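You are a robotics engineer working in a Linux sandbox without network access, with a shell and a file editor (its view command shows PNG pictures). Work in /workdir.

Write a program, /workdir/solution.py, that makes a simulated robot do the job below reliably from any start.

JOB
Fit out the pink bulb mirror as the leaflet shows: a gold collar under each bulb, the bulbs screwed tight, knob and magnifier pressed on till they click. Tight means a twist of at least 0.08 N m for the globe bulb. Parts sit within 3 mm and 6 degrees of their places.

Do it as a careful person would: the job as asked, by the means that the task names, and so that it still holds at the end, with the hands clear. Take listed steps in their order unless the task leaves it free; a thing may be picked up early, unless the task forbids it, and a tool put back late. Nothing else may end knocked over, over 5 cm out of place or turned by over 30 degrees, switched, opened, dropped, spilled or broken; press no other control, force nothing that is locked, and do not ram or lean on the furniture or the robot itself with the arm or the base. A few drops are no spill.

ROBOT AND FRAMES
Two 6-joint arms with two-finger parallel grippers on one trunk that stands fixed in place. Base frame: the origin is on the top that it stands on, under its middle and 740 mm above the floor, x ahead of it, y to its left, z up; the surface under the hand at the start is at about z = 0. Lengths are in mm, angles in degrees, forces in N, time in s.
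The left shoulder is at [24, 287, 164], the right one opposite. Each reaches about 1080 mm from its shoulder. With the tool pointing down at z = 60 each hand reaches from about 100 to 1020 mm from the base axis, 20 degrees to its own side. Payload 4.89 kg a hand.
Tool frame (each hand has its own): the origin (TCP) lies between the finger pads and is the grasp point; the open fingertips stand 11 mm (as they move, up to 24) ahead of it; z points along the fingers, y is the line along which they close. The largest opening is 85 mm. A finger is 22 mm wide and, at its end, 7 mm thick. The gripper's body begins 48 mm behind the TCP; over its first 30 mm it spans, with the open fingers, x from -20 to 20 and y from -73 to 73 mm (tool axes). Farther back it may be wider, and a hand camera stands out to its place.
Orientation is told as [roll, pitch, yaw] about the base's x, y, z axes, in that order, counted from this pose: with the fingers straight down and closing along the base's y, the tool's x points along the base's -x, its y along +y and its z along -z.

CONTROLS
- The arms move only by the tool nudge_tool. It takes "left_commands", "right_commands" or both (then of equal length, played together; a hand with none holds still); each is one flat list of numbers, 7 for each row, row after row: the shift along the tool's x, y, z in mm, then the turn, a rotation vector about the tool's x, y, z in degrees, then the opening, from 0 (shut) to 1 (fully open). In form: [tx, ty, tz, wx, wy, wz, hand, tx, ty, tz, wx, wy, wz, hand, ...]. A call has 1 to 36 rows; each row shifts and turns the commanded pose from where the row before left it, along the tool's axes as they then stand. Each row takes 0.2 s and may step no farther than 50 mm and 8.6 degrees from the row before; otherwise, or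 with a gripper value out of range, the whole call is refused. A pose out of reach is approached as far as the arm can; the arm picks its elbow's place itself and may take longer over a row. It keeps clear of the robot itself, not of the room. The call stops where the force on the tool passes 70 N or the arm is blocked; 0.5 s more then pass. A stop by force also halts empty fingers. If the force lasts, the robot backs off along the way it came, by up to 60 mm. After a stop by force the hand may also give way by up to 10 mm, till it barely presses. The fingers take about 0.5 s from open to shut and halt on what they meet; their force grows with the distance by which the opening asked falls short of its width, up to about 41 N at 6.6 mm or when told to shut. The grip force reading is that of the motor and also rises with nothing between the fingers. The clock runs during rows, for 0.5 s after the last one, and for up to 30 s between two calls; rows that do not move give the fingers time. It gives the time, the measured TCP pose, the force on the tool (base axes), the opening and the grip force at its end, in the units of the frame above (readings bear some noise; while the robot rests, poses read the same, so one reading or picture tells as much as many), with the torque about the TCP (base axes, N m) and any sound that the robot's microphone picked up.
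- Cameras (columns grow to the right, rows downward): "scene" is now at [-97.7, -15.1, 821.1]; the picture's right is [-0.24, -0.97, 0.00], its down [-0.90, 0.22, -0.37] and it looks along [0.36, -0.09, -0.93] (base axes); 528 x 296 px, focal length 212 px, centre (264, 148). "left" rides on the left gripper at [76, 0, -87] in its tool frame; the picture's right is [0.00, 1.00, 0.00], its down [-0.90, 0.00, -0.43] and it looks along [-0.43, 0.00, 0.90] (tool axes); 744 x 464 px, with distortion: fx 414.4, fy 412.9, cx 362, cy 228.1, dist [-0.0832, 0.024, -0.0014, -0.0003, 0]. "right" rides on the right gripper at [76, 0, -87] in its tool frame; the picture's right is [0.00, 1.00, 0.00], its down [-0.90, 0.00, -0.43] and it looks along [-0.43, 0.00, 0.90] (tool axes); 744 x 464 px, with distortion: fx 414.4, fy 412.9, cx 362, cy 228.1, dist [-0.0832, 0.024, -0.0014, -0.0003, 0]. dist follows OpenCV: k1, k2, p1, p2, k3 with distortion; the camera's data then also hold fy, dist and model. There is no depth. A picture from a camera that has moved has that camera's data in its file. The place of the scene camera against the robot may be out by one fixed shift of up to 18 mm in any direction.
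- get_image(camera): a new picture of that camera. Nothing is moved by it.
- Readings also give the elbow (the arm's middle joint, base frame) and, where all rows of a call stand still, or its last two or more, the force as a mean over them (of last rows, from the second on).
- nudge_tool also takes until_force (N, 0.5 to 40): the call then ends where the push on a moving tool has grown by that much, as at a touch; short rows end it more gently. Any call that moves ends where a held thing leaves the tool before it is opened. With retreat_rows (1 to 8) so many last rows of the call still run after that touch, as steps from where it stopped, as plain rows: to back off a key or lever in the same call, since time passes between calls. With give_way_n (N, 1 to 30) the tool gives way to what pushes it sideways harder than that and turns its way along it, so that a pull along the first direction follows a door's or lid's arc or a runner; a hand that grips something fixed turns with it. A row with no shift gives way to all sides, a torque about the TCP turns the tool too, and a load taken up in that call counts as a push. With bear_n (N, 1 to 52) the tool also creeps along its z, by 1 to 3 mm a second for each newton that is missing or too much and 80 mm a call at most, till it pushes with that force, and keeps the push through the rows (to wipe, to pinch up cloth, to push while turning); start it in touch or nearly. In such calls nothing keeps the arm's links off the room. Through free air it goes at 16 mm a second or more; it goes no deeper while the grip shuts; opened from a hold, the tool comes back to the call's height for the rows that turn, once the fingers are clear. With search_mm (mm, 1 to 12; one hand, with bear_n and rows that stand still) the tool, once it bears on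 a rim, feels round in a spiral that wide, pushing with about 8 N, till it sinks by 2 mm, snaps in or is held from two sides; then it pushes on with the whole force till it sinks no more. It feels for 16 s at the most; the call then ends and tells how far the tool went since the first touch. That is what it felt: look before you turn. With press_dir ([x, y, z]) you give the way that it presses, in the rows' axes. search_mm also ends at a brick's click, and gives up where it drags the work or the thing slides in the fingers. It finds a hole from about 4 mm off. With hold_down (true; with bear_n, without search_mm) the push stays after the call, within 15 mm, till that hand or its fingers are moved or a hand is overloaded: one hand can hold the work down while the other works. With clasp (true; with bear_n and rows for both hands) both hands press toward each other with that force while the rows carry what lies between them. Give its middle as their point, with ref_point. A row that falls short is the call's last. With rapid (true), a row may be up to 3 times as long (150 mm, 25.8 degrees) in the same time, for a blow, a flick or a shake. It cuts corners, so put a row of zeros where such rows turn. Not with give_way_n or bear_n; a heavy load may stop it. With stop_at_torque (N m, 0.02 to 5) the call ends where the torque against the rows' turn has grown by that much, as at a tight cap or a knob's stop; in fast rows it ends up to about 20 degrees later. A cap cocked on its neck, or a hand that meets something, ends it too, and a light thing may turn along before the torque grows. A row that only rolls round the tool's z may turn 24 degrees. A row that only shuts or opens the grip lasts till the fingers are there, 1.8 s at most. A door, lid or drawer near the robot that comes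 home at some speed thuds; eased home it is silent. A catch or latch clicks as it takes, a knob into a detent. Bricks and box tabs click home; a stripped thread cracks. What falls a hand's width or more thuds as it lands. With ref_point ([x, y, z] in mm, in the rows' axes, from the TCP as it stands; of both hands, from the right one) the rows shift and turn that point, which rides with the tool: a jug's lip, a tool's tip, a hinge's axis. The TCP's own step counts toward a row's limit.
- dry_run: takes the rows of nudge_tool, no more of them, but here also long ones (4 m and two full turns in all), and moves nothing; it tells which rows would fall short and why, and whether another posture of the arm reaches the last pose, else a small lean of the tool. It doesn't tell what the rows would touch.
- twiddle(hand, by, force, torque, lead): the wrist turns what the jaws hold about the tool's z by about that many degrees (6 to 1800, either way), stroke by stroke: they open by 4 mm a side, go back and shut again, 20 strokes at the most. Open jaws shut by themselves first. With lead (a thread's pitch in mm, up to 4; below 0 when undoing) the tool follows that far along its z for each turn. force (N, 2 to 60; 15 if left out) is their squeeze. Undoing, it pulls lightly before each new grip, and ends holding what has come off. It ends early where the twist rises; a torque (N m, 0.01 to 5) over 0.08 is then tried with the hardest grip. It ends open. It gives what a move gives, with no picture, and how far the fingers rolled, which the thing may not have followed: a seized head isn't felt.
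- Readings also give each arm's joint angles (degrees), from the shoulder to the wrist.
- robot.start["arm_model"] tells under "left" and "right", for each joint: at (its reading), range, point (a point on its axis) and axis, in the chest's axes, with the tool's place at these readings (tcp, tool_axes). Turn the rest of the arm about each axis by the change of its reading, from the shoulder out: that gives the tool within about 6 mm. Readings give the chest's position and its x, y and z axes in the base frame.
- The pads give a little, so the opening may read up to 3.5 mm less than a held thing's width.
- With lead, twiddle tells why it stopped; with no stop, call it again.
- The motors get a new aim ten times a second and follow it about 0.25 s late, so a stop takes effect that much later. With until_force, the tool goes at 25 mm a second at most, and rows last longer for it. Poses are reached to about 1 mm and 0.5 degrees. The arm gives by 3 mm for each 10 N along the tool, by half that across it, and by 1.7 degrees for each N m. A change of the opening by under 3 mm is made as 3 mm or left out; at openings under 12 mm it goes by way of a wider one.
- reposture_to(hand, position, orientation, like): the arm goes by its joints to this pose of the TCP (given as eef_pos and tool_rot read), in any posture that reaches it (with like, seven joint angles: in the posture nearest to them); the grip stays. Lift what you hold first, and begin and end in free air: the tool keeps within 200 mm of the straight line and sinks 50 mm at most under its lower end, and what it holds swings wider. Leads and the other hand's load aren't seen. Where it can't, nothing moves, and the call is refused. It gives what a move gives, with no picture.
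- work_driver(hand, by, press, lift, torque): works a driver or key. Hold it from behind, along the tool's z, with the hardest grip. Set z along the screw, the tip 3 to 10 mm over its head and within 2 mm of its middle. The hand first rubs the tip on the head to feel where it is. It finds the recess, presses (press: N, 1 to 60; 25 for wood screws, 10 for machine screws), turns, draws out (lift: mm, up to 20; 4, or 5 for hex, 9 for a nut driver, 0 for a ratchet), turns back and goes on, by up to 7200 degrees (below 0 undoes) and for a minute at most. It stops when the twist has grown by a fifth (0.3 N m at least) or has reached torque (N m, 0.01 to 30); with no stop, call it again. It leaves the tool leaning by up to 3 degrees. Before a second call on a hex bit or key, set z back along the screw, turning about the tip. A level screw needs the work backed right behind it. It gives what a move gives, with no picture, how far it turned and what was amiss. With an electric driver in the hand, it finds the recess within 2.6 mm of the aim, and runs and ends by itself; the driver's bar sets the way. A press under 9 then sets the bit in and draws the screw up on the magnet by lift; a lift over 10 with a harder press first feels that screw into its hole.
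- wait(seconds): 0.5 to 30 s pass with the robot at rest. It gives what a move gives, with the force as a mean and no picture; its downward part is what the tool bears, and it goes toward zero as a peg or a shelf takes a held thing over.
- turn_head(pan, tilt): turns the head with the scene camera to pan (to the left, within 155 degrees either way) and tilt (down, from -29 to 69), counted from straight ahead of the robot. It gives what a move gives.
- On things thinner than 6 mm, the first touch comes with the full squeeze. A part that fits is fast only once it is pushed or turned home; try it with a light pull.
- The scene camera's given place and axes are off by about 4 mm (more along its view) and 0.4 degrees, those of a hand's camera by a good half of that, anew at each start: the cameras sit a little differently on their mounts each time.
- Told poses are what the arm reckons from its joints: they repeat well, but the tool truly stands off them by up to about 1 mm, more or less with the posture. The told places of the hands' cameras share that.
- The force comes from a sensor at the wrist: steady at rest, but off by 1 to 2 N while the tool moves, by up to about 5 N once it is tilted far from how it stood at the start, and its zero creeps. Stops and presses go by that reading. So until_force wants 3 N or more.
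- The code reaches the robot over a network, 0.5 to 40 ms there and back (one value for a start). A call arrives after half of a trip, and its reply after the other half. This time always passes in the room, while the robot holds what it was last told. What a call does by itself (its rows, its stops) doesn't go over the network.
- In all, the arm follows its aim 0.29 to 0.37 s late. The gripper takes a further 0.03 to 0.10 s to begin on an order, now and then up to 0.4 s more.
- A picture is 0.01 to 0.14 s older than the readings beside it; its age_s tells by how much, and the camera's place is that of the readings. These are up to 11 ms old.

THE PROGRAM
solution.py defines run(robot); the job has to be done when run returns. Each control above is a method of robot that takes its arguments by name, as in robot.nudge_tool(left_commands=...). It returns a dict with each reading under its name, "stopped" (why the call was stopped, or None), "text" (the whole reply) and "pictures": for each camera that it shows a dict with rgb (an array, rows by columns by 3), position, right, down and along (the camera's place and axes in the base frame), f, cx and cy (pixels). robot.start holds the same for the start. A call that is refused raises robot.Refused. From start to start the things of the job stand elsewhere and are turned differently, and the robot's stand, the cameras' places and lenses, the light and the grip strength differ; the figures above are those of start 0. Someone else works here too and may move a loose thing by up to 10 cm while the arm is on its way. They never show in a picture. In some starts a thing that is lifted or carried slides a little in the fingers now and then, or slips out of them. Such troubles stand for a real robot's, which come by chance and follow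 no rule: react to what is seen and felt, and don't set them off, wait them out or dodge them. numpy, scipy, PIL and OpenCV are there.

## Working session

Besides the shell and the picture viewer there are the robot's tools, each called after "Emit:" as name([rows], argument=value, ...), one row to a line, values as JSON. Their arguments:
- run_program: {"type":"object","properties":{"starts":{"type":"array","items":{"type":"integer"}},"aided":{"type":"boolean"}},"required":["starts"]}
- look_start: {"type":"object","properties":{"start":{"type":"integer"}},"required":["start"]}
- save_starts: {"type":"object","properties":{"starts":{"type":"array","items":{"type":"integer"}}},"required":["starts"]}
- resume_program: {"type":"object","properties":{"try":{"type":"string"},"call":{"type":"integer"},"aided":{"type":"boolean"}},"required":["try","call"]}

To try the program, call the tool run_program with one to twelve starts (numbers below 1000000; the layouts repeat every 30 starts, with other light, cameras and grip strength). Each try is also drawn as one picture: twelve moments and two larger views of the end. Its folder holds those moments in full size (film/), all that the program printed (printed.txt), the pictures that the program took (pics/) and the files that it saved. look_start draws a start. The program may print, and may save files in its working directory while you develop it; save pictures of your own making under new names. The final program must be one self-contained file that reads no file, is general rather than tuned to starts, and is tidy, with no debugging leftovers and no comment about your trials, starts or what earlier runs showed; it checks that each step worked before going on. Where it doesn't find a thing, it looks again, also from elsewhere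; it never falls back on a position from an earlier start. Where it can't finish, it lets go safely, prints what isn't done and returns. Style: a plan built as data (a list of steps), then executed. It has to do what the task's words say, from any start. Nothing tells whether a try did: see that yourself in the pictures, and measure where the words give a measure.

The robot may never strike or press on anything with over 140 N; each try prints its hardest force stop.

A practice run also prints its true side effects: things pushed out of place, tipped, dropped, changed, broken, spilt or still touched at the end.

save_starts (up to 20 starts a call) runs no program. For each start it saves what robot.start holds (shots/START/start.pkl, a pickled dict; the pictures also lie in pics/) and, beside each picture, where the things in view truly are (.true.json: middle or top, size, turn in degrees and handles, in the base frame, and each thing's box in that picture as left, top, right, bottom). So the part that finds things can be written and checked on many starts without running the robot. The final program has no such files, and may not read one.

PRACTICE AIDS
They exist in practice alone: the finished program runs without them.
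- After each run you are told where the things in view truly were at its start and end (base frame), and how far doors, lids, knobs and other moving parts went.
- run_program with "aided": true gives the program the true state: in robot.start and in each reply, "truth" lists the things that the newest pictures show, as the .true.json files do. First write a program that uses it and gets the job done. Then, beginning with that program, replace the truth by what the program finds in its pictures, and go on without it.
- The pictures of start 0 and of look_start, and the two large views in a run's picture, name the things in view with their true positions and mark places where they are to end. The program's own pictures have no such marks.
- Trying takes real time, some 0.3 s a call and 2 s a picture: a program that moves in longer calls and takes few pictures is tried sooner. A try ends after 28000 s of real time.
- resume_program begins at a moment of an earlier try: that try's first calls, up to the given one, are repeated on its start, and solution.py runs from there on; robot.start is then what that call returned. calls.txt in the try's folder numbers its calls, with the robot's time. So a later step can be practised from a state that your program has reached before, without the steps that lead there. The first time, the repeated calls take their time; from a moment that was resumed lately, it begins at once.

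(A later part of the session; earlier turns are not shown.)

```bash
cd /workdir && sed -n 261,540p src/j_job.py; cat dev/log.py
```

```text
        if seen.support < LEAST_SUPPORT:
            raise Trouble(f"the {part.kind.name} isn't seen where it was")
        goal = shift(origin(seen.pose) - origin(part.pose)) @ goal
        arm.settle(shift(30 * Z) @ goal)
        arm.reach(goal, part.kind.name)
        self.lift(Part(part.kind, seen.pose), grasps.width)
        bench.loose.remove(part)

    def lift(self, part, width):
        """Shut the fingers on the part between them and rise with it."""
        arm = self.arm
        arm.grip(0)
        if abs(arm.opening - width) > 3.5:
            raise Trouble(f"the fingers shut to {arm.opening:.1f} mm on the {part.kind.name}, not to {width:.0f} mm")
        arm.held, arm.heard = Part(part.kind, inverse(arm.tool) @ part.pose), ""
        arm.rise(40)

    def let_go(self):
        arm = self.arm
        arm.grip(min(arm.opening + 12, FULL_OPENING))
        arm.held = None
        arm.rise(45)
        arm.grip(FULL_OPENING)

    def put_down(self, lying, pitches):
        """Bring the held part down, lying like this, on a free spot where the tool can take it at these pitches."""
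        arm, held, things = self.arm, self.arm.held, self.bench.things(self.arm.hand)
        spun = lying @ turn(Z, np.arange(360)) @ inverse(held.pose)
        release = arm.raised(spun[np.argmin(axis_of(spun)[:, 2] - 0.01 * spun[:, 1, 1])], 0)
        later = np.r_[[release], shift(origin(release)) @ upright(0, pitches)]
        for least_gap, spot in product((15, 5), self.bench.free_spots(arm.hand, origin(arm.tool))):
            places = shift(spot) @ turn(Z, np.arange(0, 360, 15))
            gaps = np.min([arm.room(places @ tool, things, 2 * held.kind.shape.radius + 14, NOTHING) for tool in later], 0)
            with suppress(Unreachable):
                costs = np.where(gaps > least_gap, 10 * np.maximum(0, 40 - gaps), np.inf)
                chosen = places[arm.travel(shift(20 * Z) @ places @ release, self.obstacles, costs, places[:, None] @ later)]
                arm.feel(shift(-2 * Z) @ chosen @ release, TOUCH)
                return chosen
        raise Trouble(f"there is no free spot for the {held.kind.name}")

    def lay_down(self):
        """Leave the held part where it is easy to take."""
        held = self.arm.held
        self.put_down(*((shift((15, 0, GLOBE)) @ BULB_LYING, [36]) if held.kind is BULB else (np.eye(4), [0])))
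        self.bench.loose.append(Part(held.kind, self.arm.tool @ held.pose))
        self.let_go()

    def turn_over(self, kind):
        """Leave an overturned part the right way up, by two quarter turns; between them it stands on its edge."""
        arm = self.arm
        flat = self.put_down(np.eye(4), np.linspace(STEEP, STEEP - 90, 3))
        before, after = flat @ shift(kind.shape.radius * Z) @ turn(Y, [-90, 90]) @ shift(-kind.shape.top / 2 * Z)
        for part, pitch, goal in ((Part(arm.held.kind, flat), STEEP, before), (Part(kind, after), STEEP - 90, flat)):
            grasps = by_the_rim(part, [pitch])
            arm.grip(grasps.width + 5)
            arm.held = None
            arm.follow(arm.raised(straight(arm.tool, grasps.tools[0], ROW_STEP), TIP_CLEARANCE), until_force=BUMP)
            self.lift(part, grasps.width)
            arm.move(shift(20 * Z) @ goal @ inverse(arm.held.pose))
            arm.feel(shift(-2 * Z) @ goal @ inverse(arm.held.pose), TOUCH)
        self.bench.loose.append(Part(kind, flat))
        self.let_go()

    # Setting it on its site

    def placings(self, step, poses):
        """The tool poses that put the held part at these poses, or as near as the fingertips allow, and their costs."""
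        arm, things = self.arm, self.bench.things(self.arm.hand)
        tools = arm.raised(poses @ inverse(arm.held.pose), FRAME_TOP)
        gaps = [arm.room(shift(lift * Z) @ tools, things, arm.opening + 12, NOTHING) for lift in (4, 20, 40)]
        usable = (np.min(gaps, 0) > 3) & (origin(tools @ arm.held.pose)[:, 2] - step.rest < step.depth - 3)
        if step.kind is BULB:
            usable &= -axis_of(arm.held.pose)[0] > 0.15
        return tools, np.where(usable, 20 * np.maximum(0, 25 - np.min(gaps[1:], 0)), np.inf)

    def aim(self, step):
        """Look at the part in the fingers and at its peg; gives the tool's goal, or None if this hold won't do."""
        arm, bench = self.arm, self.bench
        for _ in range(2):
            tools, costs = self.placings(step, bench.on_site(step, step.rest) @ turn(Z, np.arange(0, 360, 10)))
            if not np.isfinite(costs).any():
                break
            lift, aside = (30, 0) if step.kind is BULB else (55, 35)
            sightings = shift(lift * Z) @ np.r_[tools @ shift(-aside * X), shift(lift * Z) @ tools]
            arm.travel(sightings, self.obstacles, np.r_[costs, costs + 400], np.r_[tools, tools])
            view = arm.look()
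            held = fit_held(arm.held, view)
            if held.support < FAIR_SUPPORT:
                continue
            arm.held = held
            self.locate_frame([view])
            peg = fit(step.peg, bench.on_site(step, 0), [view], (0.3, 0.3, 0, 0, 0, 0), (2, 1.5), bench.supports())
            pose = levelled(arm.tool @ held.pose, Z, origin(peg.pose) + step.rest * Z)
            (goal,), (cost,) = self.placings(step, pose[None])
            if np.isfinite(cost):
                return goal
        return None

    def set_on(self, step):
        arm, goal = self.arm, None
        with suppress(Unreachable):
            goal = self.aim(step)
        if goal is None:
            self.bench.setbacks.append((arm.hand, origin(self.bench.on_site(step, 0))))
            return self.lay_down()
        over_peg = shift((step.depth + 5 + step.rest - origin(goal @ arm.held.pose)[2]) * Z) @ goal
        arm.move(shift(12 * Z) @ over_peg)
        arm.settle(over_peg)
        touched = arm.feel(shift(-4 * Z) @ goal, TOUCH)
        if touched and (origin(arm.tool) - origin(goal))[2] > 2.5 and not arm.has_dropped:
            arm.press(10, search_mm=5)
        short = (origin(arm.tool) - origin(goal))[2]
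        if short > 2.5 or arm.has_dropped or (step.kind is BULB and not touched):
            raise Trouble(f"the {step.kind.name} didn't go onto its site: the hand ended {short:.1f} mm over its goal")
        self.bench.mounted[step] = step.rest
        return self.let_go()

    # Making it fast

    def over(self, spot, opening):
        """Bring the tool, pointing down, over a spot, turned so that it has most room to come down there."""
        tools = shift(spot) @ upright(np.arange(0, 360, 10.0))
        others = [distance for distance in self.obstacles if distance(spot - fingertip(opening) * Z) > 8]
        gaps = self.arm.room(tools, others, opening)
        self.arm.travel(shift(50 * Z) @ tools, self.obstacles, np.where(gaps > 3, 30 * np.maximum(0, 25 - gaps), np.inf), tools)

    def come_down(self, goal, what):
        self.arm.settle(shift(35 * Z) @ goal)
        self.arm.reach(goal, what)

    def check_seat(self, step, tolerance=2.5):
        view = self.look_at(origin(self.bench.on_site(step, step.home + step.kind.rim[1])), 170, slant=26)
        self.confirm(step, view, step.home + tolerance)

    def press_home(self, step):
        """Press on the part with the shut fingertips till it clicks."""
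        arm, bench, reach = self.arm, self.bench, step.kind.shape.top + fingertip(0)
        self.over(origin(bench.on_site(step, step.rest + reach)), 0)
        self.confirm(step, arm.look(), step.rest + step.depth)
        arm.grip(0)
        arm.settle(levelled(arm.tool, -Z, origin(bench.on_site(step, bench.mounted[step] + reach + 4))))
        for force in PRESS_FORCES:
            arm.press(force)
            if "snap" in arm.heard:
                break
        arm.rise(65)
        arm.grip(FULL_OPENING)
        self.check_seat(step, 2.5 if "snap" in arm.heard else 0.6)

    def screw_tight(self, step):
        """Take the globe of an upright bulb from above, and turn it till the twist rises."""
        arm, bench, opening = self.arm, self.bench, 2 * GLOBE + 16
        self.over(origin(bench.on_site(step, step.home + GRIP_OVER_GLOBE)), opening)
        globe = self.confirm(step, arm.look(), step.rest + 6)
        goal = levelled(arm.tool, -Z, origin(bench.on_site(step, globe[2] + GRIP_OVER_GLOBE)))
        pivot = origin(bench.on_site(step, step.rest - BULB_TIP + 8))
        arm.grip(opening)
        if angle_between(unit(globe - pivot), Z) > MOST_LEAN:
            self.come_down(shift(pivot) @ turn_onto(Z, unit(globe - pivot)) @ shift(-pivot) @ goal, "bulb")
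            arm.grip(0)
            arm.feel(goal, BUMP)
            raise Trouble("the bulb leaned in its socket and had to be set upright")
        self.come_down(goal, "bulb")
        tight = arm.screw(TIGHT, PITCH)
        arm.rise(55)
        arm.grip(FULL_OPENING)
        self.check_seat(step)
        if not tight:
            raise Trouble("the bulb isn't tight yet")

    # The steps as a whole

    def back_off(self):
        """Get the hand clear after a trouble."""
        arm = self.arm
        if arm.has_dropped:
            self.bench.note_fall(arm.held.kind)
        if arm.held and not arm.has_dropped:
            arm.rise(max(1, origin(arm.raised(arm.tool, 70) - arm.tool)[2]))
        elif origin(arm.tool)[2] < 150:
            self.let_go()
        else:
            arm.held = None
            arm.grip(FULL_OPENING)

    def attempt(self, name, action):
        """Try an action till it works, looking the table over whenever a part has gone astray."""
        astray = False
        for _ in range(TRIES):
            try:
                if astray:
                    self.survey()
                astray = False
                return action()
            except (Trouble, self.robot.Refused) as trouble:
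                print(f"{name}: {trouble}")
                self.arm.shun_goal()
                astray |= isinstance(trouble, Lost) or self.arm.has_dropped
                with suppress(Trouble, self.robot.Refused):
                    self.back_off()
        raise Trouble(f"{name}: given up")

    def carry_out(self, step):
        """Fetch, set on and fasten. A part that falls right over its site counts as being there till a look tells."""
        bench = self.bench
        for _ in range(5):
            if step in bench.mounted:
                return step.fasten(self, step)
            if not self.arm.held:
                self.pick(step)
            if self.arm.held.kind is not step.kind:
                self.turn_over(step.kind)
                continue
            try:
                self.set_on(step)
            except Trouble:
                if self.arm.has_dropped and length(origin(self.arm.tool - bench.on_site(step, 0))[:2]) < 50:
                    bench.mounted[step] = step.rest
                raise
        raise Trouble(f"the {step.kind.name} can't be held so that it goes onto its site")

    def finish(self):
        """Let go of what is still held, on a free spot or else right below the hand, and get clear."""
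        arm = self.arm
        with suppress(Trouble, self.robot.Refused):
            if arm.held:
                self.lay_down()
        with suppress(Trouble, self.robot.Refused):
            if arm.held:
                arm.feel(arm.raised(shift(-origin(arm.tool)[2] * Z) @ arm.tool, 0), TOUCH)
                self.let_go()
            self.stand_clear()


@dataclass(frozen=True, eq=False)
class Step:
    """A part to go on a peg at a site of the frame. Its origin comes to rest at one height and ends home at another."""
    name: str
    kind: Kind
    site: np.ndarray
    peg: Turned
    rest: float
    home: float
    fasten: Callable

    @property
    def depth(self):
        """How far part and peg overlap at rest."""
        return self.peg.top - self.rest - self.kind.shape.profile[:, 1].min()


PLAN = [
    *(Step(f"collar {number}", COLLAR, socket, SOCKET_SHAPE, 28, 28, Fitter.check_seat) for number, socket in enumerate(SOCKETS, 1)),
    Step("knob", KNOB, SHAFT, SHAFT_SHAPE, 32.3, 31, Fitter.press_home),
    Step("magnifier", MAGNIFIER, STUD, STUD_SHAPE, 32.3, 31, Fitter.press_home),
    *(Step(f"bulb {number}", BULB, socket, SOCKET_SHAPE, 93.5, 85, Fitter.screw_tight) for number, socket in enumerate(SOCKETS, 1)),
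]


def run(robot):
    fitter, undone = Fitter(robot), list(PLAN)
    try:
        fitter.start()
        fitter.attempt("first look", fitter.get_bearings)
        fitter.attempt("making room", fitter.make_room)
        while undone:
            fitter.attempt(undone[0].name, partial(fitter.carry_out, undone[0]))
            undone.pop(0)
    except (Trouble, robot.Refused) as trouble:
        print(trouble)
    fitter.finish()
    print("Not done: " + ", ".join(step.name for step in undone) if undone else "The mirror is fitted out.")
import pickle as _pk, time as _tm, sys as _sys, builtins as _bi, traceback as _tb
_L=open('log.txt','w',buffering=1); _st=dict(clock=0,n=0,truth=[],calls=0)
def _log(*a): _bi.print('[%4d %6.1f p%d]'%(_st['calls'],_st['clock'],_st['n']),*a,file=_L)
def print(*a): _log('PRINT',*a); _bi.print('[%.0f]'%_st['clock'],*a)
np.set_printoptions(precision=1,suppress=True,linewidth=200)
class _R:
    def __init__(s,r): s.r=r; s.start=r.start; s.Refused=r.Refused
    def __getattr__(s,n):
        f=getattr(s.r,n)
        def g(**k):
            o=f(**k); _st['calls']+=1
            if isinstance(o,dict):
                _st['clock']=o.get('clock',_st['clock']) or _st['clock']
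                if n=='get_image': _st['truth']=o.get('truth',[]); _st['pic']=o['pictures'][k['camera']]
                h='left' if 'left_commands' in k or k.get('hand')=='left' else 'right'
                extra={a:b for a,b in o.items() if not a.startswith(('left','right','chest','head','clock','text','stopped','pictures','truth','arm_model','stops so far','every row'))}
                if n=='dry_run':
                    if h+' hand would fall short' in o: _log('   dry',str(o[h+' hand would fall short'])[:170])
                elif n!='get_image' and (o.get('stopped') or extra or len(k)>1):
                    _log('  ',n,h,{a:b for a,b in k.items() if 'commands' not in a and a not in('press_dir','hand')},o[h+'_eef_pos'],'F',o[h+'_contact_force'],'op',o[h+'_opening'],(o.get('stopped') or '')[:50],extra or '')
            return o
        return g
_look0=Arm.look
def _look(self):
    v=_look0(self); p=dict(_st['pic'])
    _st['n']+=1; v.n=_st['n']; p['rgb']=cv2.imencode('.png',p['rgb'])[1]
    _pk.dump(dict(tag='',hand=self.hand,tool=self.tool,opening=self.opening,picture=p,truth=_st['truth'],gain=max(1.0,WHITE/self.brightest),mount=self.mount,held=self.held and (self.held.kind.name,self.held.pose),bench=_dump()),open('v%03d.pkl'%v.n,'wb'))
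    return v
Arm.look=_look
def _dump():
    b=_st['f'].bench
    return dict(frame=b.frame,rack=b.rack,leaflet=b.leaflet,loose=[(p.kind.name,p.pose,p.support) for p in b.loose],mounted={s.name:h for s,h in b.mounted.items()},clutter=b.clutter)
_N={'collar':'bulb collar','knob':'dimmer knob','magnifier':'round magnifier','bulb':'globe bulb'}
def _err(kind,pose):
    c=place(pose,(0,0,{'bulb':-16.5,'knob':9.7}.get(kind.name.split()[-1],7)))
    ts=[t for t in _st['truth'] if t['name']==_N[kind.name.split()[-1]]]
    if not ts: return ''
    t=min(ts,key=lambda t:length(c-t['centre'])); return 'err %s tilt %.0f/%s'%(c-t['centre'],angle_between(axis_of(pose),Z),t.get('tilt'))
def _s(x):
    if isinstance(x,list) and len(x)>12: return '[%d]'%len(x)
    if isinstance(x,Part): return '%s@%s/%.2f'%(x.kind.name,x.middle.round(),x.support)
    if isinstance(x,(Step,Kind)): return x.name
    if isinstance(x,(tuple,list)): return '('+' '.join(_s(y) for y in x)+')'
    if isinstance(x,View): return 'v%d'%x.n
    if callable(x): return getattr(x,'__name__','f')
    return str(x)
def _wrap(cls,name,after=None):
    f=getattr(cls,name)
    def g(self,*a,**k):
        t=_tm.process_time(); name!='choose' and _log(name,*[_s(x) for x in a])
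        r=f(self,*a,**k)
        if r is not None or after: _log(' ->',name,_s(r) if r is not None else '',after(self,r,*a) if after else '','cpu %.1f'%(_tm.process_time()-t))
        return r
    g.__name__=name; setattr(cls,name,g)
_wrap(Fitter,'use'); _wrap(Fitter,'make_room',lambda s,r:'%s -> %s'%(origin(s.bench.first_frame),origin(s.bench.frame))); _wrap(Fitter,'take',lambda s,r,*a:'op %.1f axis %s'%(s.arm.opening,axis_of(s.arm.held.pose)*10)); _wrap(Fitter,'lay_down'); _wrap(Fitter,'turn_over'); _wrap(Fitter,'set_on'); _wrap(Fitter,'choose'); _wrap(Fitter,'back_off'); _wrap(Fitter,'hunt_frame')
_wrap(Fitter,'inspect',lambda s,r,*a:_err(r.kind,r.pose) if r else 'GONE')
for _n in('get_bearings','survey'): _wrap(Fitter,_n,lambda s,r:_s(s.bench.loose)+' rack %s leaflet %s'%(s.bench.rack is not None and origin(s.bench.rack),origin(s.bench.leaflet)))
_wrap(Fitter,'calibrate',lambda s,r:'%s %s'%(origin(s.arm.mount),turn_vector(s.arm.mount)))
_wrap(Fitter,'confirm',lambda s,r,st,*a:'aside %.1f h %.1f %s'%(length((r-origin(s.bench.on_site(st,0)))[:2]),s.bench.mounted[st],_err(st.kind,s.bench.on_site(st,s.bench.mounted[st]))))
_tr=Arm.travel
def _travel(self,goals,obstacles,costs=0,onward=None):
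    try: return _tr(self,goals,obstacles,costs,onward)
    except Unreachable:
        if np.isfinite(costs).any():
            _st['u']=_st.get('u',0)+1; _log('   unreachable u%d'%_st['u'])
            _pk.dump(dict(hand=self.hand,tool=self.tool,opening=self.opening,mount=self.mount,held=self.held and (self.held.kind.name,self.held.pose),bench=_dump(),goals=goals,costs=costs),open('u%03d.pkl'%_st['u'],'wb'))
        raise
Arm.travel=_travel
_refit=refit
def refit(shape,pose,views,*a,**k):
    r=_refit(shape,pose,views,*a,**k); _log('     refit','FRAME' if shape is FRAME else 'part',origin(r.pose)-origin(pose[0]),'s %.2f'%r.support); return r
_fh=fit_held
def fit_held(part,view):
    r=_fh(part,view); _log('   held',origin(r.pose),'moved',origin(r.pose)-origin(part.pose),'%.1f deg'%angle_between(axis_of(r.pose),axis_of(part.pose)),'s %.2f'%r.support,_err(r.kind,view.tool@r.pose)); return r
_init=Fitter.__init__
def _i(self,robot): _init(self,robot); _st['f']=self
Fitter.__init__=_i
_run=run
def run(robot):
    t=_tm.time()
    try: _run(_R(robot))
    except Exception: _log(_tb.format_exc()); _bi.print('CRASH',_tb.format_exc()[-300:])
    _log('END real %.0f cpu %.0f'%(_tm.time()-t,_tm.process_time()))
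```

Emit:
run_program(starts=[240,286,128,112,100,101,103,106,107,109,110,116], aided=true)

```text
start 240: the program ran to its end; ended at 1272 s after 524 calls; force stops 0; side effects: none; picture: runs/037_start240/film.png
truly, at the start (base frame, mm): mirror frame middle [280.0, -25.0, 26.0], turned -90.0 degrees; bulb collar middle [247.0, 295.0, 7.0], turned -74.0 degrees; bulb collar middle [133.0, 314.0, 7.0], turned 39.0 degrees; bulb collar middle [497.0, 220.0, 7.0], turned 104.0 degrees; bulb collar middle [87.0, 147.0, 7.0], turned -29.0 degrees; bulb collar middle [243.0, 187.0, 7.0], turned -36.0 degrees; globe bulb middle [87.0, -187.0, 17.0], turned 41.0 degrees; globe bulb middle [267.0, -320.0, 17.0], turned -162.0 degrees; globe bulb middle [324.0, -225.0, 17.0], turned -35.0 degrees; globe bulb middle [322.0, -399.0, 17.0], turned 40.0 degrees; dimmer knob middle [330.0, 266.0, 10.0], turned 37.0 degrees; round magnifier middle [399.0, 226.0, 7.0], turned -79.0 degrees; mirror leaflet middle [562.0, -48.0, 133.0], turned -90.0 degrees
truly, at the end (base frame, mm): mirror frame middle [279.0, -26.0, 26.0], turned -90.0 degrees; bulb collar middle [339.0, -144.0, 35.0], turned 165.0 degrees; bulb collar middle [235.0, 92.0, 35.0], turned 38.0 degrees; bulb collar middle [381.0, -27.0, 35.0], turned 83.0 degrees; bulb collar middle [234.0, -144.0, 35.0], turned -50.0 degrees; bulb collar middle [340.0, 91.0, 35.0], turned -66.0 degrees; globe bulb middle [235.0, 92.0, 68.0], turned -86.0 degrees; globe bulb middle [381.0, -27.0, 68.0], turned -172.0 degrees; globe bulb middle [234.0, -144.0, 68.0], turned -45.0 degrees; globe bulb middle [340.0, 91.0, 68.0], turned -69.0 degrees; globe bulb middle [339.0, -145.0, 68.0],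 turned -153.0 degrees; dimmer knob middle [175.0, -88.0, 41.0], turned -13.0 degrees; round magnifier middle [178.0, 29.0, 38.0], turned -99.0 degrees; bulb rack middle [305.0, -270.0, 15.0], turned -90.0 degrees; mirror leaflet middle [562.0, -48.0, 133.0], turned -90.0 degrees
[1272] The mirror is fitted out.

start 286: the program ran to its end; ended at 1250 s after 505 calls; force stops 0; side effects: none; picture: runs/037_start286/film.png
truly, at the start (base frame, mm): mirror frame middle [247.0, -70.0, 26.0], turned 82.0 degrees; bulb collar middle [146.0, 151.0, 7.0], turned -147.0 degrees; bulb collar middle [570.0, 187.0, 7.0], turned 56.0 degrees; bulb collar middle [339.0, 278.0, 7.0], turned -33.0 degrees; bulb collar middle [163.0, 251.0, 7.0], turned 137.0 degrees; bulb collar middle [472.0, 299.0, 7.0], turned -141.0 degrees; globe bulb middle [469.0, -129.0, 17.0], turned -80.0 degrees; globe bulb middle [461.0, -240.0, 17.0], turned -117.0 degrees; globe bulb middle [405.0, -432.0, 17.0], turned 4.0 degrees; dimmer knob middle [462.0, 227.0, 10.0], turned 11.0 degrees; round magnifier middle [273.0, 146.0, 7.0], turned -173.0 degrees; mirror leaflet middle [630.0, -90.0, 133.0], turned -91.0 degrees; bulb rack middle [355.0, -320.0, 15.0], turned -90.0 degrees
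truly, at the end (base frame, mm): mirror frame middle [244.0, -71.0, 26.0], turned 82.0 degrees; bulb collar middle [306.0, 39.0, 35.0], turned -116.0 degrees; bulb collar middle [202.0, 54.0, 35.0], turned 19.0 degrees; bulb collar middle [169.0, -179.0, 35.0], turned -108.0 degrees; bulb collar middle [272.0, -193.0, 35.0], turned 148.0 degrees; bulb collar middle [144.0, -56.0, 35.0], turned 152.0 degrees; globe bulb middle [143.0, -56.0, 68.0], turned -43.0 degrees; globe bulb middle [202.0, 55.0, 68.0], turned -128.0 degrees; globe bulb middle [168.0, -179.0, 68.0], turned -7.0 degrees; globe bulb middle [306.0, 40.0, 68.0], turned -98.0 degrees; globe bulb middle [272.0, -194.0, 68.0], turned 146.0 degrees; dimmer knob middle [356.0, -24.0, 41.0], turned -17.0 degrees; round magnifier middle [337.0, -140.0, 38.0], turned -151.0 degrees; bulb rack middle [355.0, -320.0, 15.0], turned -90.0 degrees; mirror leaflet middle [630.0, -90.0, 133.0], turned -91.0 degrees
[157] collar 2: the collar isn't seen where it was
[1250] The mirror is fitted out.

start 128: the program ran to its end; ended at 1240 s after 481 calls; force stops 0; side effects: none; picture: runs/037_start128/film.png
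truly, at the start (base frame, mm): mirror frame middle [223.0, 2.0, 26.0], turned 175.0 degrees; bulb collar middle [578.0, 346.0, 7.0], turned 136.0 degrees; bulb collar middle [73.0, 197.0, 7.0], turned -177.0 degrees; bulb collar middle [400.0, 201.0, 7.0], turned -62.0 degrees; bulb collar middle [173.0, 228.0, 7.0], turned -140.0 degrees; globe bulb middle [109.0, -230.0, 17.0], turned 25.0 degrees; globe bulb middle [303.0, -355.0, 17.0], turned -138.0 degrees; globe bulb middle [198.0, -358.0, 17.0], turned -128.0 degrees; globe bulb middle [344.0, -278.0, 17.0], turned 175.0 degrees; globe bulb middle [461.0, -324.0, 17.0], turned -145.0 degrees; dimmer knob middle [427.0, 386.0, 10.0], turned -105.0 degrees; round magnifier middle [465.0, 295.0, 7.0], turned -104.0 degrees; mirror leaflet middle [574.0, 25.0, 133.0], turned -90.0 degrees; bulb rack middle [305.0, -220.0, 15.0], turned -90.0 degrees
truly, at the end (base frame, mm): mirror frame middle [241.0, -8.0, 26.0], turned 177.0 degrees; bulb collar middle [362.0, 30.0, 35.0], turned 44.0 degrees; bulb collar middle [236.0, -109.0, 35.0], turned 83.0 degrees; bulb collar middle [126.0, 44.0, 35.0], turned -131.0 degrees; bulb collar middle [120.0, -61.0, 35.0], turned -15.0 degrees; bulb collar middle [355.0, -75.0, 35.0], turned -164.0 degrees; globe bulb middle [236.0, -109.0, 68.0], turned 2.0 degrees; globe bulb middle [126.0, 44.0, 68.0], turned -2.0 degrees; globe bulb middle [356.0, -74.0, 68.0], turned -69.0 degrees; globe bulb middle [362.0, 30.0, 68.0], turned -79.0 degrees; globe bulb middle [120.0, -61.0, 68.0], turned -39.0 degrees; dimmer knob middle [186.0, 100.0, 41.0], turned -169.0 degrees; round magnifier middle [302.0, 91.0, 38.0], turned -126.0 degrees; bulb rack middle [305.0, -220.0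, 15.0], turned -90.0 degrees; mirror leaflet middle [574.0, 25.0, 133.0], turned -90.0 degrees
[1240] The mirror is fitted out.

start 112: the program ran to its end; ended at 1210 s after 478 calls; force stops 0; side effects: none; picture: runs/037_start112/film.png
truly, at the start (base frame, mm): mirror frame middle [254.0, 5.0, 26.0], turned -158.0 degrees; bulb collar middle [215.0, 227.0, 7.0], turned -2.0 degrees; bulb collar middle [122.0, 281.0, 7.0], turned -48.0 degrees; bulb collar middle [449.0, 261.0, 7.0], turned -80.0 degrees; bulb collar middle [224.0, 305.0, 7.0], turned 106.0 degrees; bulb collar middle [330.0, 259.0, 7.0], turned -14.0 degrees; globe bulb middle [239.0, -220.0, 46.0], turned -90.0 degrees; globe bulb middle [419.0, -286.0, 17.0], turned -118.0 degrees; globe bulb middle [374.0, -344.0, 17.0], turned 0.0 degrees; globe bulb middle [510.0, -349.0, 17.0], turned -33.0 degrees; globe bulb middle [183.0, -319.0, 17.0], turned -115.0 degrees; dimmer knob middle [488.0, 323.0, 10.0], turned -149.0 degrees; round magnifier middle [325.0, 377.0, 7.0], turned -12.0 degrees; mirror leaflet middle [612.0, 38.0, 133.0], turned -91.0 degrees; bulb rack middle [355.0, -220.0, 15.0], turned -90.0 degrees; grommet cover middle [417.0, 475.0, 7.0], turned -90.0 degrees
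truly, at the end (base frame, mm): mirror frame middle [259.0, 3.0, 26.0], turned -158.0 degrees; bulb collar middle [172.0, -97.0, 35.0], turned 10.0 degrees; bulb collar middle [351.0, 90.0, 35.0], turned -64.0 degrees; bulb collar middle [391.0, -7.0, 35.0], turned -87.0 degrees; bulb collar middle [133.0, 0.0, 35.0], turned 158.0 degrees; bulb collar middle [298.0, -91.0, 35.0], turned -42.0 degrees; globe bulb middle [173.0, -97.0, 68.0], turned -68.0 degrees; globe bulb middle [391.0, -7.0, 68.0], turned 75.0 degrees; globe bulb middle [351.0, 90.0, 68.0], turned -83.0 degrees; globe bulb middle [133.0, 0.0, 68.0], turned -10.0 degrees; globe bulb middle [298.0, -91.0, 68.0], turned -74.0 degrees; dimmer knob middle [162.0, 76.0, 41.0], turned 154.0 degrees; round magnifier middle [271.0, 119.0, 38.0], turned -30.0 degrees; bulb rack middle [355.0, -220.0, 15.0], turned -90.0 degrees; mirror leaflet middle [612.0, 38.0, 133.0], turned -91.0 degrees
[1210] The mirror is fitted out.

start 100: the program ran to its end; ended at 1229 s after 489 calls; force stops 0; side effects: none; picture: runs/037_start100/film.png
truly, at the start (base frame, mm): mirror frame middle [241.0, 34.0, 26.0], turned 168.0 degrees; bulb collar middle [259.0, 277.0, 7.0], turned -96.0 degrees; bulb collar middle [405.0, 336.0, 7.0], turned 39.0 degrees; bulb collar middle [597.0, 338.0, 7.0], turned -93.0 degrees; bulb collar middle [129.0, 242.0, 7.0], turned 74.0 degrees; bulb collar middle [497.0, 375.0, 7.0], turned -110.0 degrees; globe bulb middle [476.0, -147.0, 17.0], turned -79.0 degrees; globe bulb middle [239.0, -220.0, 46.0], turned -18.0 degrees; globe bulb middle [124.0, -209.0, 17.0], turned 170.0 degrees; globe bulb middle [416.0, -300.0, 17.0], turned 180.0 degrees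; globe bulb middle [290.0, -349.0, 17.0], turned -98.0 degrees; dimmer knob middle [274.0, 384.0, 10.0], turned 15.0 degrees; round magnifier middle [471.0, 200.0, 7.0], turned -61.0 degrees; mirror leaflet middle [624.0, 25.0, 133.0], turned -90.0 degrees; bulb rack middle [355.0, -220.0, 15.0], turned -90.0 degrees; grommet cover middle [417.0, 475.0, 7.0], turned -90.0 degrees
truly, at the end (base frame, mm): mirror frame middle [244.0, 35.0, 26.0], turned 167.0 degrees; bulb collar middle [140.0, 105.0, 35.0], turned -139.0 degrees; bulb collar middle [116.0, 3.0, 35.0], turned 56.0 degrees; bulb collar middle [346.0, -50.0, 35.0], turned -125.0 degrees; bulb collar middle [369.0, 52.0, 35.0], turned 52.0 degrees; bulb collar middle [222.0, -65.0, 35.0], turned 167.0 degrees; globe bulb middle [346.0, -50.0, 68.0], turned -163.0 degrees; globe bulb middle [221.0, -64.0, 68.0], turned 9.0 degrees; globe bulb middle [116.0, 3.0, 68.0], turned -1.0 degrees; globe bulb middle [369.0, 52.0, 68.0], turned -65.0 degrees; globe bulb middle [139.0, 105.0, 68.0], turned -41.0 degrees; dimmer knob middle [207.0, 150.0, 41.0], turned -37.0 degrees; round magnifier middle [321.0, 122.0, 38.0], turned -75.0 degrees; bulb rack middle [355.0, -220.0, 15.0], turned -90.0 degrees; mirror leaflet middle [624.0, 25.0, 133.0], turned -90.0 degrees
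[1229] The mirror is fitted out.

start 101: the program ran to its end; ended at 1203 s after 474 calls; force stops 0; side effects: none; picture: runs/037_start101/film.png
truly, at the start (base frame, mm): mirror frame middle [364.0, 38.0, 26.0], turned -95.0 degrees; bulb collar middle [45.0, 232.0, 7.0], turned 18.0 degrees; bulb collar middle [380.0, 255.0, 7.0], turned 98.0 degrees; bulb collar middle [141.0, 140.0, 7.0], turned -73.0 degrees; bulb collar middle [431.0, 362.0, 7.0], turned -100.0 degrees; bulb collar middle [302.0, 292.0, 7.0], turned -5.0 degrees; globe bulb middle [304.0, -173.0, 46.0], turned -67.0 degrees; globe bulb middle [422.0, -342.0, 17.0], turned -100.0 degrees; globe bulb middle [207.0, -304.0, 17.0], turned 62.0 degrees; globe bulb middle [385.0, -212.0, 46.0], turned -92.0 degrees; globe bulb middle [521.0, -288.0, 17.0], turned -73.0 degrees; dimmer knob middle [331.0, 368.0, 10.0], turned 19.0 degrees; round magnifier middle [568.0, 297.0, 7.0], turned -114.0 degrees; mirror leaflet middle [624.0, 25.0, 133.0], turned -90.0 degrees; grommet cover middle [417.0, 475.0, 7.0], turned -90.0 degrees; bulb rack middle [327.0, -211.0, 15.0], turned -92.0 degrees
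truly, at the end (base frame, mm): mirror frame middle [362.0, 37.0, 26.0], turned -94.0 degrees; bulb collar middle [326.0, 158.0, 35.0], turned -7.0 degrees; bulb collar middle [430.0, 150.0, 35.0], turned 104.0 degrees; bulb collar middle [463.0, 29.0, 35.0], turned -36.0 degrees; bulb collar middle [414.0, -86.0, 35.0], turned -155.0 degrees; bulb collar middle [309.0, -78.0, 35.0], turned -59.0 degrees; globe bulb middle [414.0, -85.0, 68.0], turned -59.0 degrees; globe bulb middle [326.0, 158.0, 68.0], turned -46.0 degrees; globe bulb middle [431.0, 150.0, 68.0], turned 51.0 degrees; globe bulb middle [464.0, 29.0, 68.0], turned -54.0 degrees; globe bulb middle [309.0, -78.0, 68.0], turned -31.0 degrees; dimmer knob middle [254.0, -18.0, 41.0], turned -44.0 degrees; round magnifier middle [264.0, 99.0, 38.0], turned -148.0 degrees; bulb rack middle [327.0, -211.0, 15.0], turned -92.0 degrees; mirror leaflet middle [624.0, 25.0, 133.0], turned -90.0 degrees
[1203] The mirror is fitted out.

start 103: the program ran to its end; ended at 1189 s after 470 calls; force stops 0; side effects: none; picture: runs/037_start103/film.png
truly, at the start (base frame, mm): mirror frame middle [335.0, -33.0, 26.0], turned -88.0 degrees; bulb collar middle [339.0, 193.0, 7.0], turned 147.0 degrees; bulb collar middle [431.0, 173.0, 7.0], turned 13.0 degrees; bulb collar middle [334.0, 284.0, 7.0], turned 57.0 degrees; bulb collar middle [212.0, 299.0, 7.0], turned -114.0 degrees; bulb collar middle [121.0, 65.0, 7.0], turned -114.0 degrees; globe bulb middle [301.0, -335.0, 18.0], turned -20.0 degrees; globe bulb middle [337.0, -212.0, 30.0], turned 46.0 degrees; globe bulb middle [482.0, -344.0, 17.0], turned -31.0 degrees; globe bulb middle [68.0, -148.0, 17.0], turned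 -4.0 degrees; globe bulb middle [379.0, -398.0, 17.0], turned -36.0 degrees; dimmer knob middle [631.0, 269.0, 10.0], turned -137.0 degrees; round magnifier middle [525.0, 383.0, 7.0], turned 82.0 degrees; mirror leaflet middle [625.0, -15.0, 133.0], turned -92.0 degrees; bulb rack middle [355.0, -270.0, 15.0], turned -90.0 degrees; grommet cover middle [417.0, 425.0, 7.0], turned -90.0 degrees
truly, at the end (base frame, mm): mirror frame middle [334.0, -34.0, 26.0], turned -88.0 degrees; bulb collar middle [399.0, -150.0, 35.0], turned 79.0 degrees; bulb collar middle [436.0, -30.0, 35.0], turned -24.0 degrees; bulb collar middle [390.0, 86.0, 35.0], turned 11.0 degrees; bulb collar middle [284.0, 82.0, 35.0], turned -127.0 degrees; bulb collar middle [294.0, -154.0, 35.0], turned -122.0 degrees; globe bulb middle [294.0, -154.0, 68.0], turned -125.0 degrees; globe bulb middle [436.0, -30.0, 68.0], turned 18.0 degrees; globe bulb middle [284.0, 82.0, 68.0], turned -93.0 degrees; globe bulb middle [399.0, -150.0, 68.0], turned 170.0 degrees; globe bulb middle [389.0, 86.0, 68.0], turned -125.0 degrees; dimmer knob middle [232.0, -100.0, 41.0], turned 165.0 degrees; round magnifier middle [230.0, 17.0, 38.0], turned 44.0 degrees; bulb rack middle [355.0, -270.0, 15.0], turned -90.0 degrees; mirror leaflet middle [625.0, -15.0, 133.0], turned -92.0 degrees
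[1189] The mirror is fitted out.

start 106: the program ran to its end; ended at 1243 s after 493 calls; force stops 0; side effects: none; picture: runs/037_start106/film.png
truly, at the start (base frame, mm): mirror frame middle [247.0, -70.0, 26.0], turned 82.0 degrees; bulb collar middle [146.0, 151.0, 7.0], turned -147.0 degrees; bulb collar middle [570.0, 187.0, 7.0], turned 56.0 degrees; bulb collar middle [339.0, 278.0, 7.0], turned -33.0 degrees; bulb collar middle [163.0, 251.0, 7.0], turned 137.0 degrees; bulb collar middle [472.0, 299.0, 7.0], turned -141.0 degrees; globe bulb middle [469.0, -129.0, 17.0], turned -80.0 degrees; globe bulb middle [461.0, -240.0, 17.0], turned -117.0 degrees; globe bulb middle [405.0, -432.0, 17.0], turned 4.0 degrees; dimmer knob middle [462.0, 227.0, 10.0], turned 11.0 degrees; round magnifier middle [273.0, 146.0, 7.0], turned -173.0 degrees; mirror leaflet middle [630.0, -90.0, 133.0], turned -91.0 degrees; bulb rack middle [355.0, -320.0, 15.0], turned -90.0 degrees; grommet cover middle [417.0, 375.0, 7.0], turned -90.0 degrees
truly, at the end (base frame, mm): mirror frame middle [243.0, -69.0, 26.0], turned 82.0 degrees; bulb collar middle [166.0, -177.0, 35.0], turned 150.0 degrees; bulb collar middle [201.0, 56.0, 35.0], turned 28.0 degrees; bulb collar middle [143.0, -55.0, 35.0], turned -121.0 degrees; bulb collar middle [270.0, -192.0, 35.0], turned 147.0 degrees; bulb collar middle [306.0, 41.0, 35.0], turned 170.0 degrees; globe bulb middle [142.0, -54.0, 68.0], turned -45.0 degrees; globe bulb middle [201.0, 56.0, 68.0], turned -127.0 degrees; globe bulb middle [305.0, 41.0, 68.0], turned -46.0 degrees; globe bulb middle [166.0, -177.0, 68.0], turned -11.0 degrees; globe bulb middle [270.0, -193.0, 68.0],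 turned 52.0 degrees; dimmer knob middle [355.0, -23.0, 41.0], turned -16.0 degrees; round magnifier middle [336.0, -139.0, 38.0], turned -155.0 degrees; bulb rack middle [355.0, -320.0, 15.0], turned -90.0 degrees; mirror leaflet middle [630.0, -90.0, 133.0], turned -91.0 degrees
[1243] The mirror is fitted out.

start 107: the program ran to its end; ended at 1241 s after 503 calls; force stops 0; side effects: none; picture: runs/037_start107/film.png
truly, at the start (base frame, mm): mirror frame middle [343.0, -72.0, 26.0], turned -89.0 degrees; bulb collar middle [189.0, 238.0, 7.0], turned -148.0 degrees; bulb collar middle [340.0, 150.0, 7.0], turned -106.0 degrees; bulb collar middle [307.0, 287.0, 7.0], turned 9.0 degrees; bulb collar middle [222.0, 133.0, 7.0], turned 144.0 degrees; bulb collar middle [454.0, 171.0, 7.0], turned 130.0 degrees; globe bulb middle [99.0, -165.0, 17.0], turned -150.0 degrees; globe bulb middle [595.0, -319.0, 17.0], turned 19.0 degrees; globe bulb middle [279.0, -433.0, 17.0], turned -60.0 degrees; globe bulb middle [478.0, -272.0, 17.0], turned 22.0 degrees; globe bulb middle [464.0, -408.0, 17.0], turned 119.0 degrees; dimmer knob middle [527.0, 207.0, 10.0], turned -77.0 degrees; round magnifier middle [437.0, 263.0, 7.0], turned -100.0 degrees; mirror leaflet middle [622.0, -63.0, 133.0], turned -89.0 degrees; grommet cover middle [417.0, 375.0, 7.0], turned -90.0 degrees; cable grommet middle [437.0, 455.0, 10.0], turned -90.0 degrees
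truly, at the end (base frame, mm): mirror frame middle [340.0, -72.0, 26.0], turned -88.0 degrees; bulb collar middle [299.0, -192.0, 35.0], turned 174.0 degrees; bulb collar middle [404.0, -188.0, 35.0], turned -115.0 degrees; bulb collar middle [293.0, 44.0, 35.0], turned 0.0 degrees; bulb collar middle [442.0, -68.0, 35.0], turned 157.0 degrees; bulb collar middle [396.0, 48.0, 35.0], turned 122.0 degrees; globe bulb middle [442.0, -69.0, 68.0], turned 176.0 degrees; globe bulb middle [299.0, -191.0, 68.0], turned 109.0 degrees; globe bulb middle [397.0, 48.0, 68.0], turned 4.0 degrees; globe bulb middle [292.0, 45.0, 68.0], turned -130.0 degrees; globe bulb middle [404.0, -188.0, 68.0], turned -102.0 degrees; dimmer knob middle [238.0, -137.0, 41.0], turned -104.0 degrees; round magnifier middle [237.0, -20.0, 38.0], turned -148.0 degrees; bulb rack middle [355.0, -320.0, 15.0], turned -90.0 degrees; mirror leaflet middle [622.0, -63.0, 133.0], turned -89.0 degrees
[1048] bulb 5: no bulb is found that there is room to take
[1241] The mirror is fitted out.

start 109: the program ran to its end; ended at 1199 s after 463 calls; force stops 0; side effects: none; picture: runs/037_start109/film.png
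truly, at the start (base frame, mm): mirror frame middle [330.0, 25.0, 26.0], turned -90.0 degrees; bulb collar middle [75.0, 177.0, 7.0], turned 143.0 degrees; bulb collar middle [236.0, 335.0, 7.0], turned 124.0 degrees; bulb collar middle [441.0, 252.0, 7.0], turned -135.0 degrees; bulb collar middle [234.0, 241.0, 7.0], turned 34.0 degrees; bulb collar middle [356.0, 279.0, 7.0], turned 32.0 degrees; globe bulb middle [348.0, -362.0, 17.0], turned -54.0 degrees; globe bulb middle [525.0, -341.0, 17.0], turned -138.0 degrees; globe bulb middle [212.0, -307.0, 17.0], turned -23.0 degrees; globe bulb middle [537.0, -209.0, 17.0], turned -74.0 degrees; globe bulb middle [85.0, -101.0, 17.0], turned -137.0 degrees; dimmer knob middle [507.0, 275.0, 10.0], turned -62.0 degrees; round magnifier middle [529.0, 360.0, 7.0], turned 93.0 degrees; mirror leaflet middle [624.0, 25.0, 133.0], turned -90.0 degrees; bulb rack middle [355.0, -220.0, 15.0], turned -90.0 degrees; grommet cover middle [417.0, 475.0, 7.0], turned -90.0 degrees
truly, at the end (base frame, mm): mirror frame middle [327.0, 24.0, 26.0], turned -90.0 degrees; bulb collar middle [281.0, -94.0, 35.0], turned 72.0 degrees; bulb collar middle [283.0, 142.0, 35.0], turned 123.0 degrees; bulb collar middle [429.0, 23.0, 35.0], turned -175.0 degrees; bulb collar middle [388.0, 141.0, 35.0], turned -6.0 degrees; bulb collar middle [386.0, -95.0, 35.0], turned -49.0 degrees; globe bulb middle [386.0, -95.0, 68.0], turned -131.0 degrees; globe bulb middle [283.0, 142.0, 68.0], turned -54.0 degrees; globe bulb middle [429.0, 23.0, 68.0], turned 149.0 degrees; globe bulb middle [281.0, -94.0, 68.0], turned 179.0 degrees; globe bulb middle [388.0, 141.0, 68.0], turned -77.0 degrees; dimmer knob middle [223.0, -38.0, 41.0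], turned -123.0 degrees; round magnifier middle [225.0, 79.0, 38.0], turned 63.0 degrees; bulb rack middle [355.0, -220.0, 15.0], turned -90.0 degrees; mirror leaflet middle [624.0, 25.0, 133.0], turned -90.0 degrees
[1199] The mirror is fitted out.

start 110: the program ran to its end; ended at 1171 s after 462 calls; force stops 0; side effects: none; picture: runs/037_start110/film.png
truly, at the start (base frame, mm): mirror frame middle [259.0, -7.0, 26.0], turned 179.0 degrees; bulb collar middle [440.0, 317.0, 7.0], turned -60.0 degrees; bulb collar middle [327.0, 220.0, 7.0], turned -110.0 degrees; bulb collar middle [423.0, 221.0, 7.0], turned 174.0 degrees; bulb collar middle [207.0, 177.0, 7.0], turned -81.0 degrees; bulb collar middle [517.0, 254.0, 7.0], turned 125.0 degrees; globe bulb middle [234.0, -348.0, 17.0], turned 88.0 degrees; globe bulb middle [511.0, -317.0, 17.0], turned 74.0 degrees; globe bulb middle [273.0, -189.0, 17.0], turned 0.0 degrees; globe bulb middle [325.0, -403.0, 17.0], turned -100.0 degrees; globe bulb middle [51.0, -98.0, 17.0], turned 75.0 degrees; dimmer knob middle [138.0, 202.0, 10.0], turned 51.0 degrees; round magnifier middle [357.0, 324.0, 7.0], turned 151.0 degrees; mirror leaflet middle [577.0, -55.0, 133.0], turned -92.0 degrees; bulb rack middle [305.0, -270.0, 15.0], turned -90.0 degrees; grommet cover middle [367.0, 425.0, 7.0], turned -90.0 degrees
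truly, at the end (base frame, mm): mirror frame middle [258.0, -8.0, 26.0], turned 178.0 degrees; bulb collar middle [141.0, 40.0, 35.0], turned -102.0 degrees; bulb collar middle [374.0, -72.0, 35.0], turned -142.0 degrees; bulb collar middle [256.0, -110.0, 35.0], turned 143.0 degrees; bulb collar middle [377.0, 33.0, 35.0], turned -82.0 degrees; bulb collar middle [139.0, -65.0, 35.0], turned 76.0 degrees; globe bulb middle [141.0, 40.0, 68.0], turned -42.0 degrees; globe bulb middle [377.0, 33.0, 68.0], turned -85.0 degrees; globe bulb middle [255.0, -110.0, 68.0], turned 29.0 degrees; globe bulb middle [374.0, -72.0, 68.0], turned -72.0 degrees; globe bulb middle [138.0, -65.0, 68.0], turned -6.0 degrees; dimmer knob middle [199.0, 97.0, 41.0], turned 50.0 degrees; round magnifier middle [316.0, 92.0, 38.0], turned 138.0 degrees; bulb rack middle [305.0, -270.0, 15.0], turned -90.0 degrees; mirror leaflet middle [577.0, -55.0, 133.0], turned -92.0 degrees
[1171] The mirror is fitted out.

start 116: the program ran to its end; ended at 1221 s after 464 calls; force stops 0; side effects: none; picture: runs/037_start116/film.png
truly, at the start (base frame, mm): mirror frame middle [369.0, -2.0, 26.0], turned -90.0 degrees; bulb collar middle [401.0, 342.0, 7.0], turned 154.0 degrees; bulb collar middle [265.0, 355.0, 7.0], turned -159.0 degrees; bulb collar middle [160.0, 111.0, 7.0], turned 107.0 degrees; bulb collar middle [309.0, 251.0, 7.0], turned -163.0 degrees; bulb collar middle [74.0, 125.0, 7.0], turned -45.0 degrees; globe bulb middle [73.0, -102.0, 17.0], turned 35.0 degrees; globe bulb middle [378.0, -314.0, 17.0], turned 21.0 degrees; globe bulb middle [255.0, -315.0, 17.0], turned -77.0 degrees; globe bulb middle [454.0, -339.0, 17.0], turned -150.0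 degrees; globe bulb middle [614.0, -274.0, 17.0], turned -10.0 degrees; dimmer knob middle [216.0, 184.0, 10.0], turned 72.0 degrees; round magnifier middle [601.0, 283.0, 7.0], turned 78.0 degrees; mirror leaflet middle [634.0, 18.0, 133.0], turned -90.0 degrees; bulb rack middle [355.0, -220.0, 15.0], turned -90.0 degrees
truly, at the end (base frame, mm): mirror frame middle [364.0, -4.0, 26.0], turned -88.0 degrees; bulb collar middle [466.0, -1.0, 35.0], turned 147.0 degrees; bulb collar middle [420.0, 115.0, 35.0], turned -106.0 degrees; bulb collar middle [324.0, -124.0, 35.0], turned 109.0 degrees; bulb collar middle [428.0, -120.0, 35.0], turned 169.0 degrees; bulb collar middle [315.0, 112.0, 35.0], turned -3.0 degrees; globe bulb middle [428.0, -120.0, 68.0], turned 77.0 degrees; globe bulb middle [315.0, 112.0, 68.0], turned -91.0 degrees; globe bulb middle [466.0, -1.0, 68.0], turned 41.0 degrees; globe bulb middle [420.0, 116.0, 68.0], turned -50.0 degrees; globe bulb middle [323.0, -124.0, 68.0], turned 146.0 degrees; dimmer knob middle [262.0, -70.0, 41.0], turned 84.0 degrees; round magnifier middle [260.0, 47.0, 38.0], turned 30.0 degrees; bulb rack middle [355.0, -220.0, 15.0], turned -90.0 degrees; mirror leaflet middle [634.0, 18.0, 133.0], turned -90.0 degrees
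[1221] The mirror is fitted out.
```

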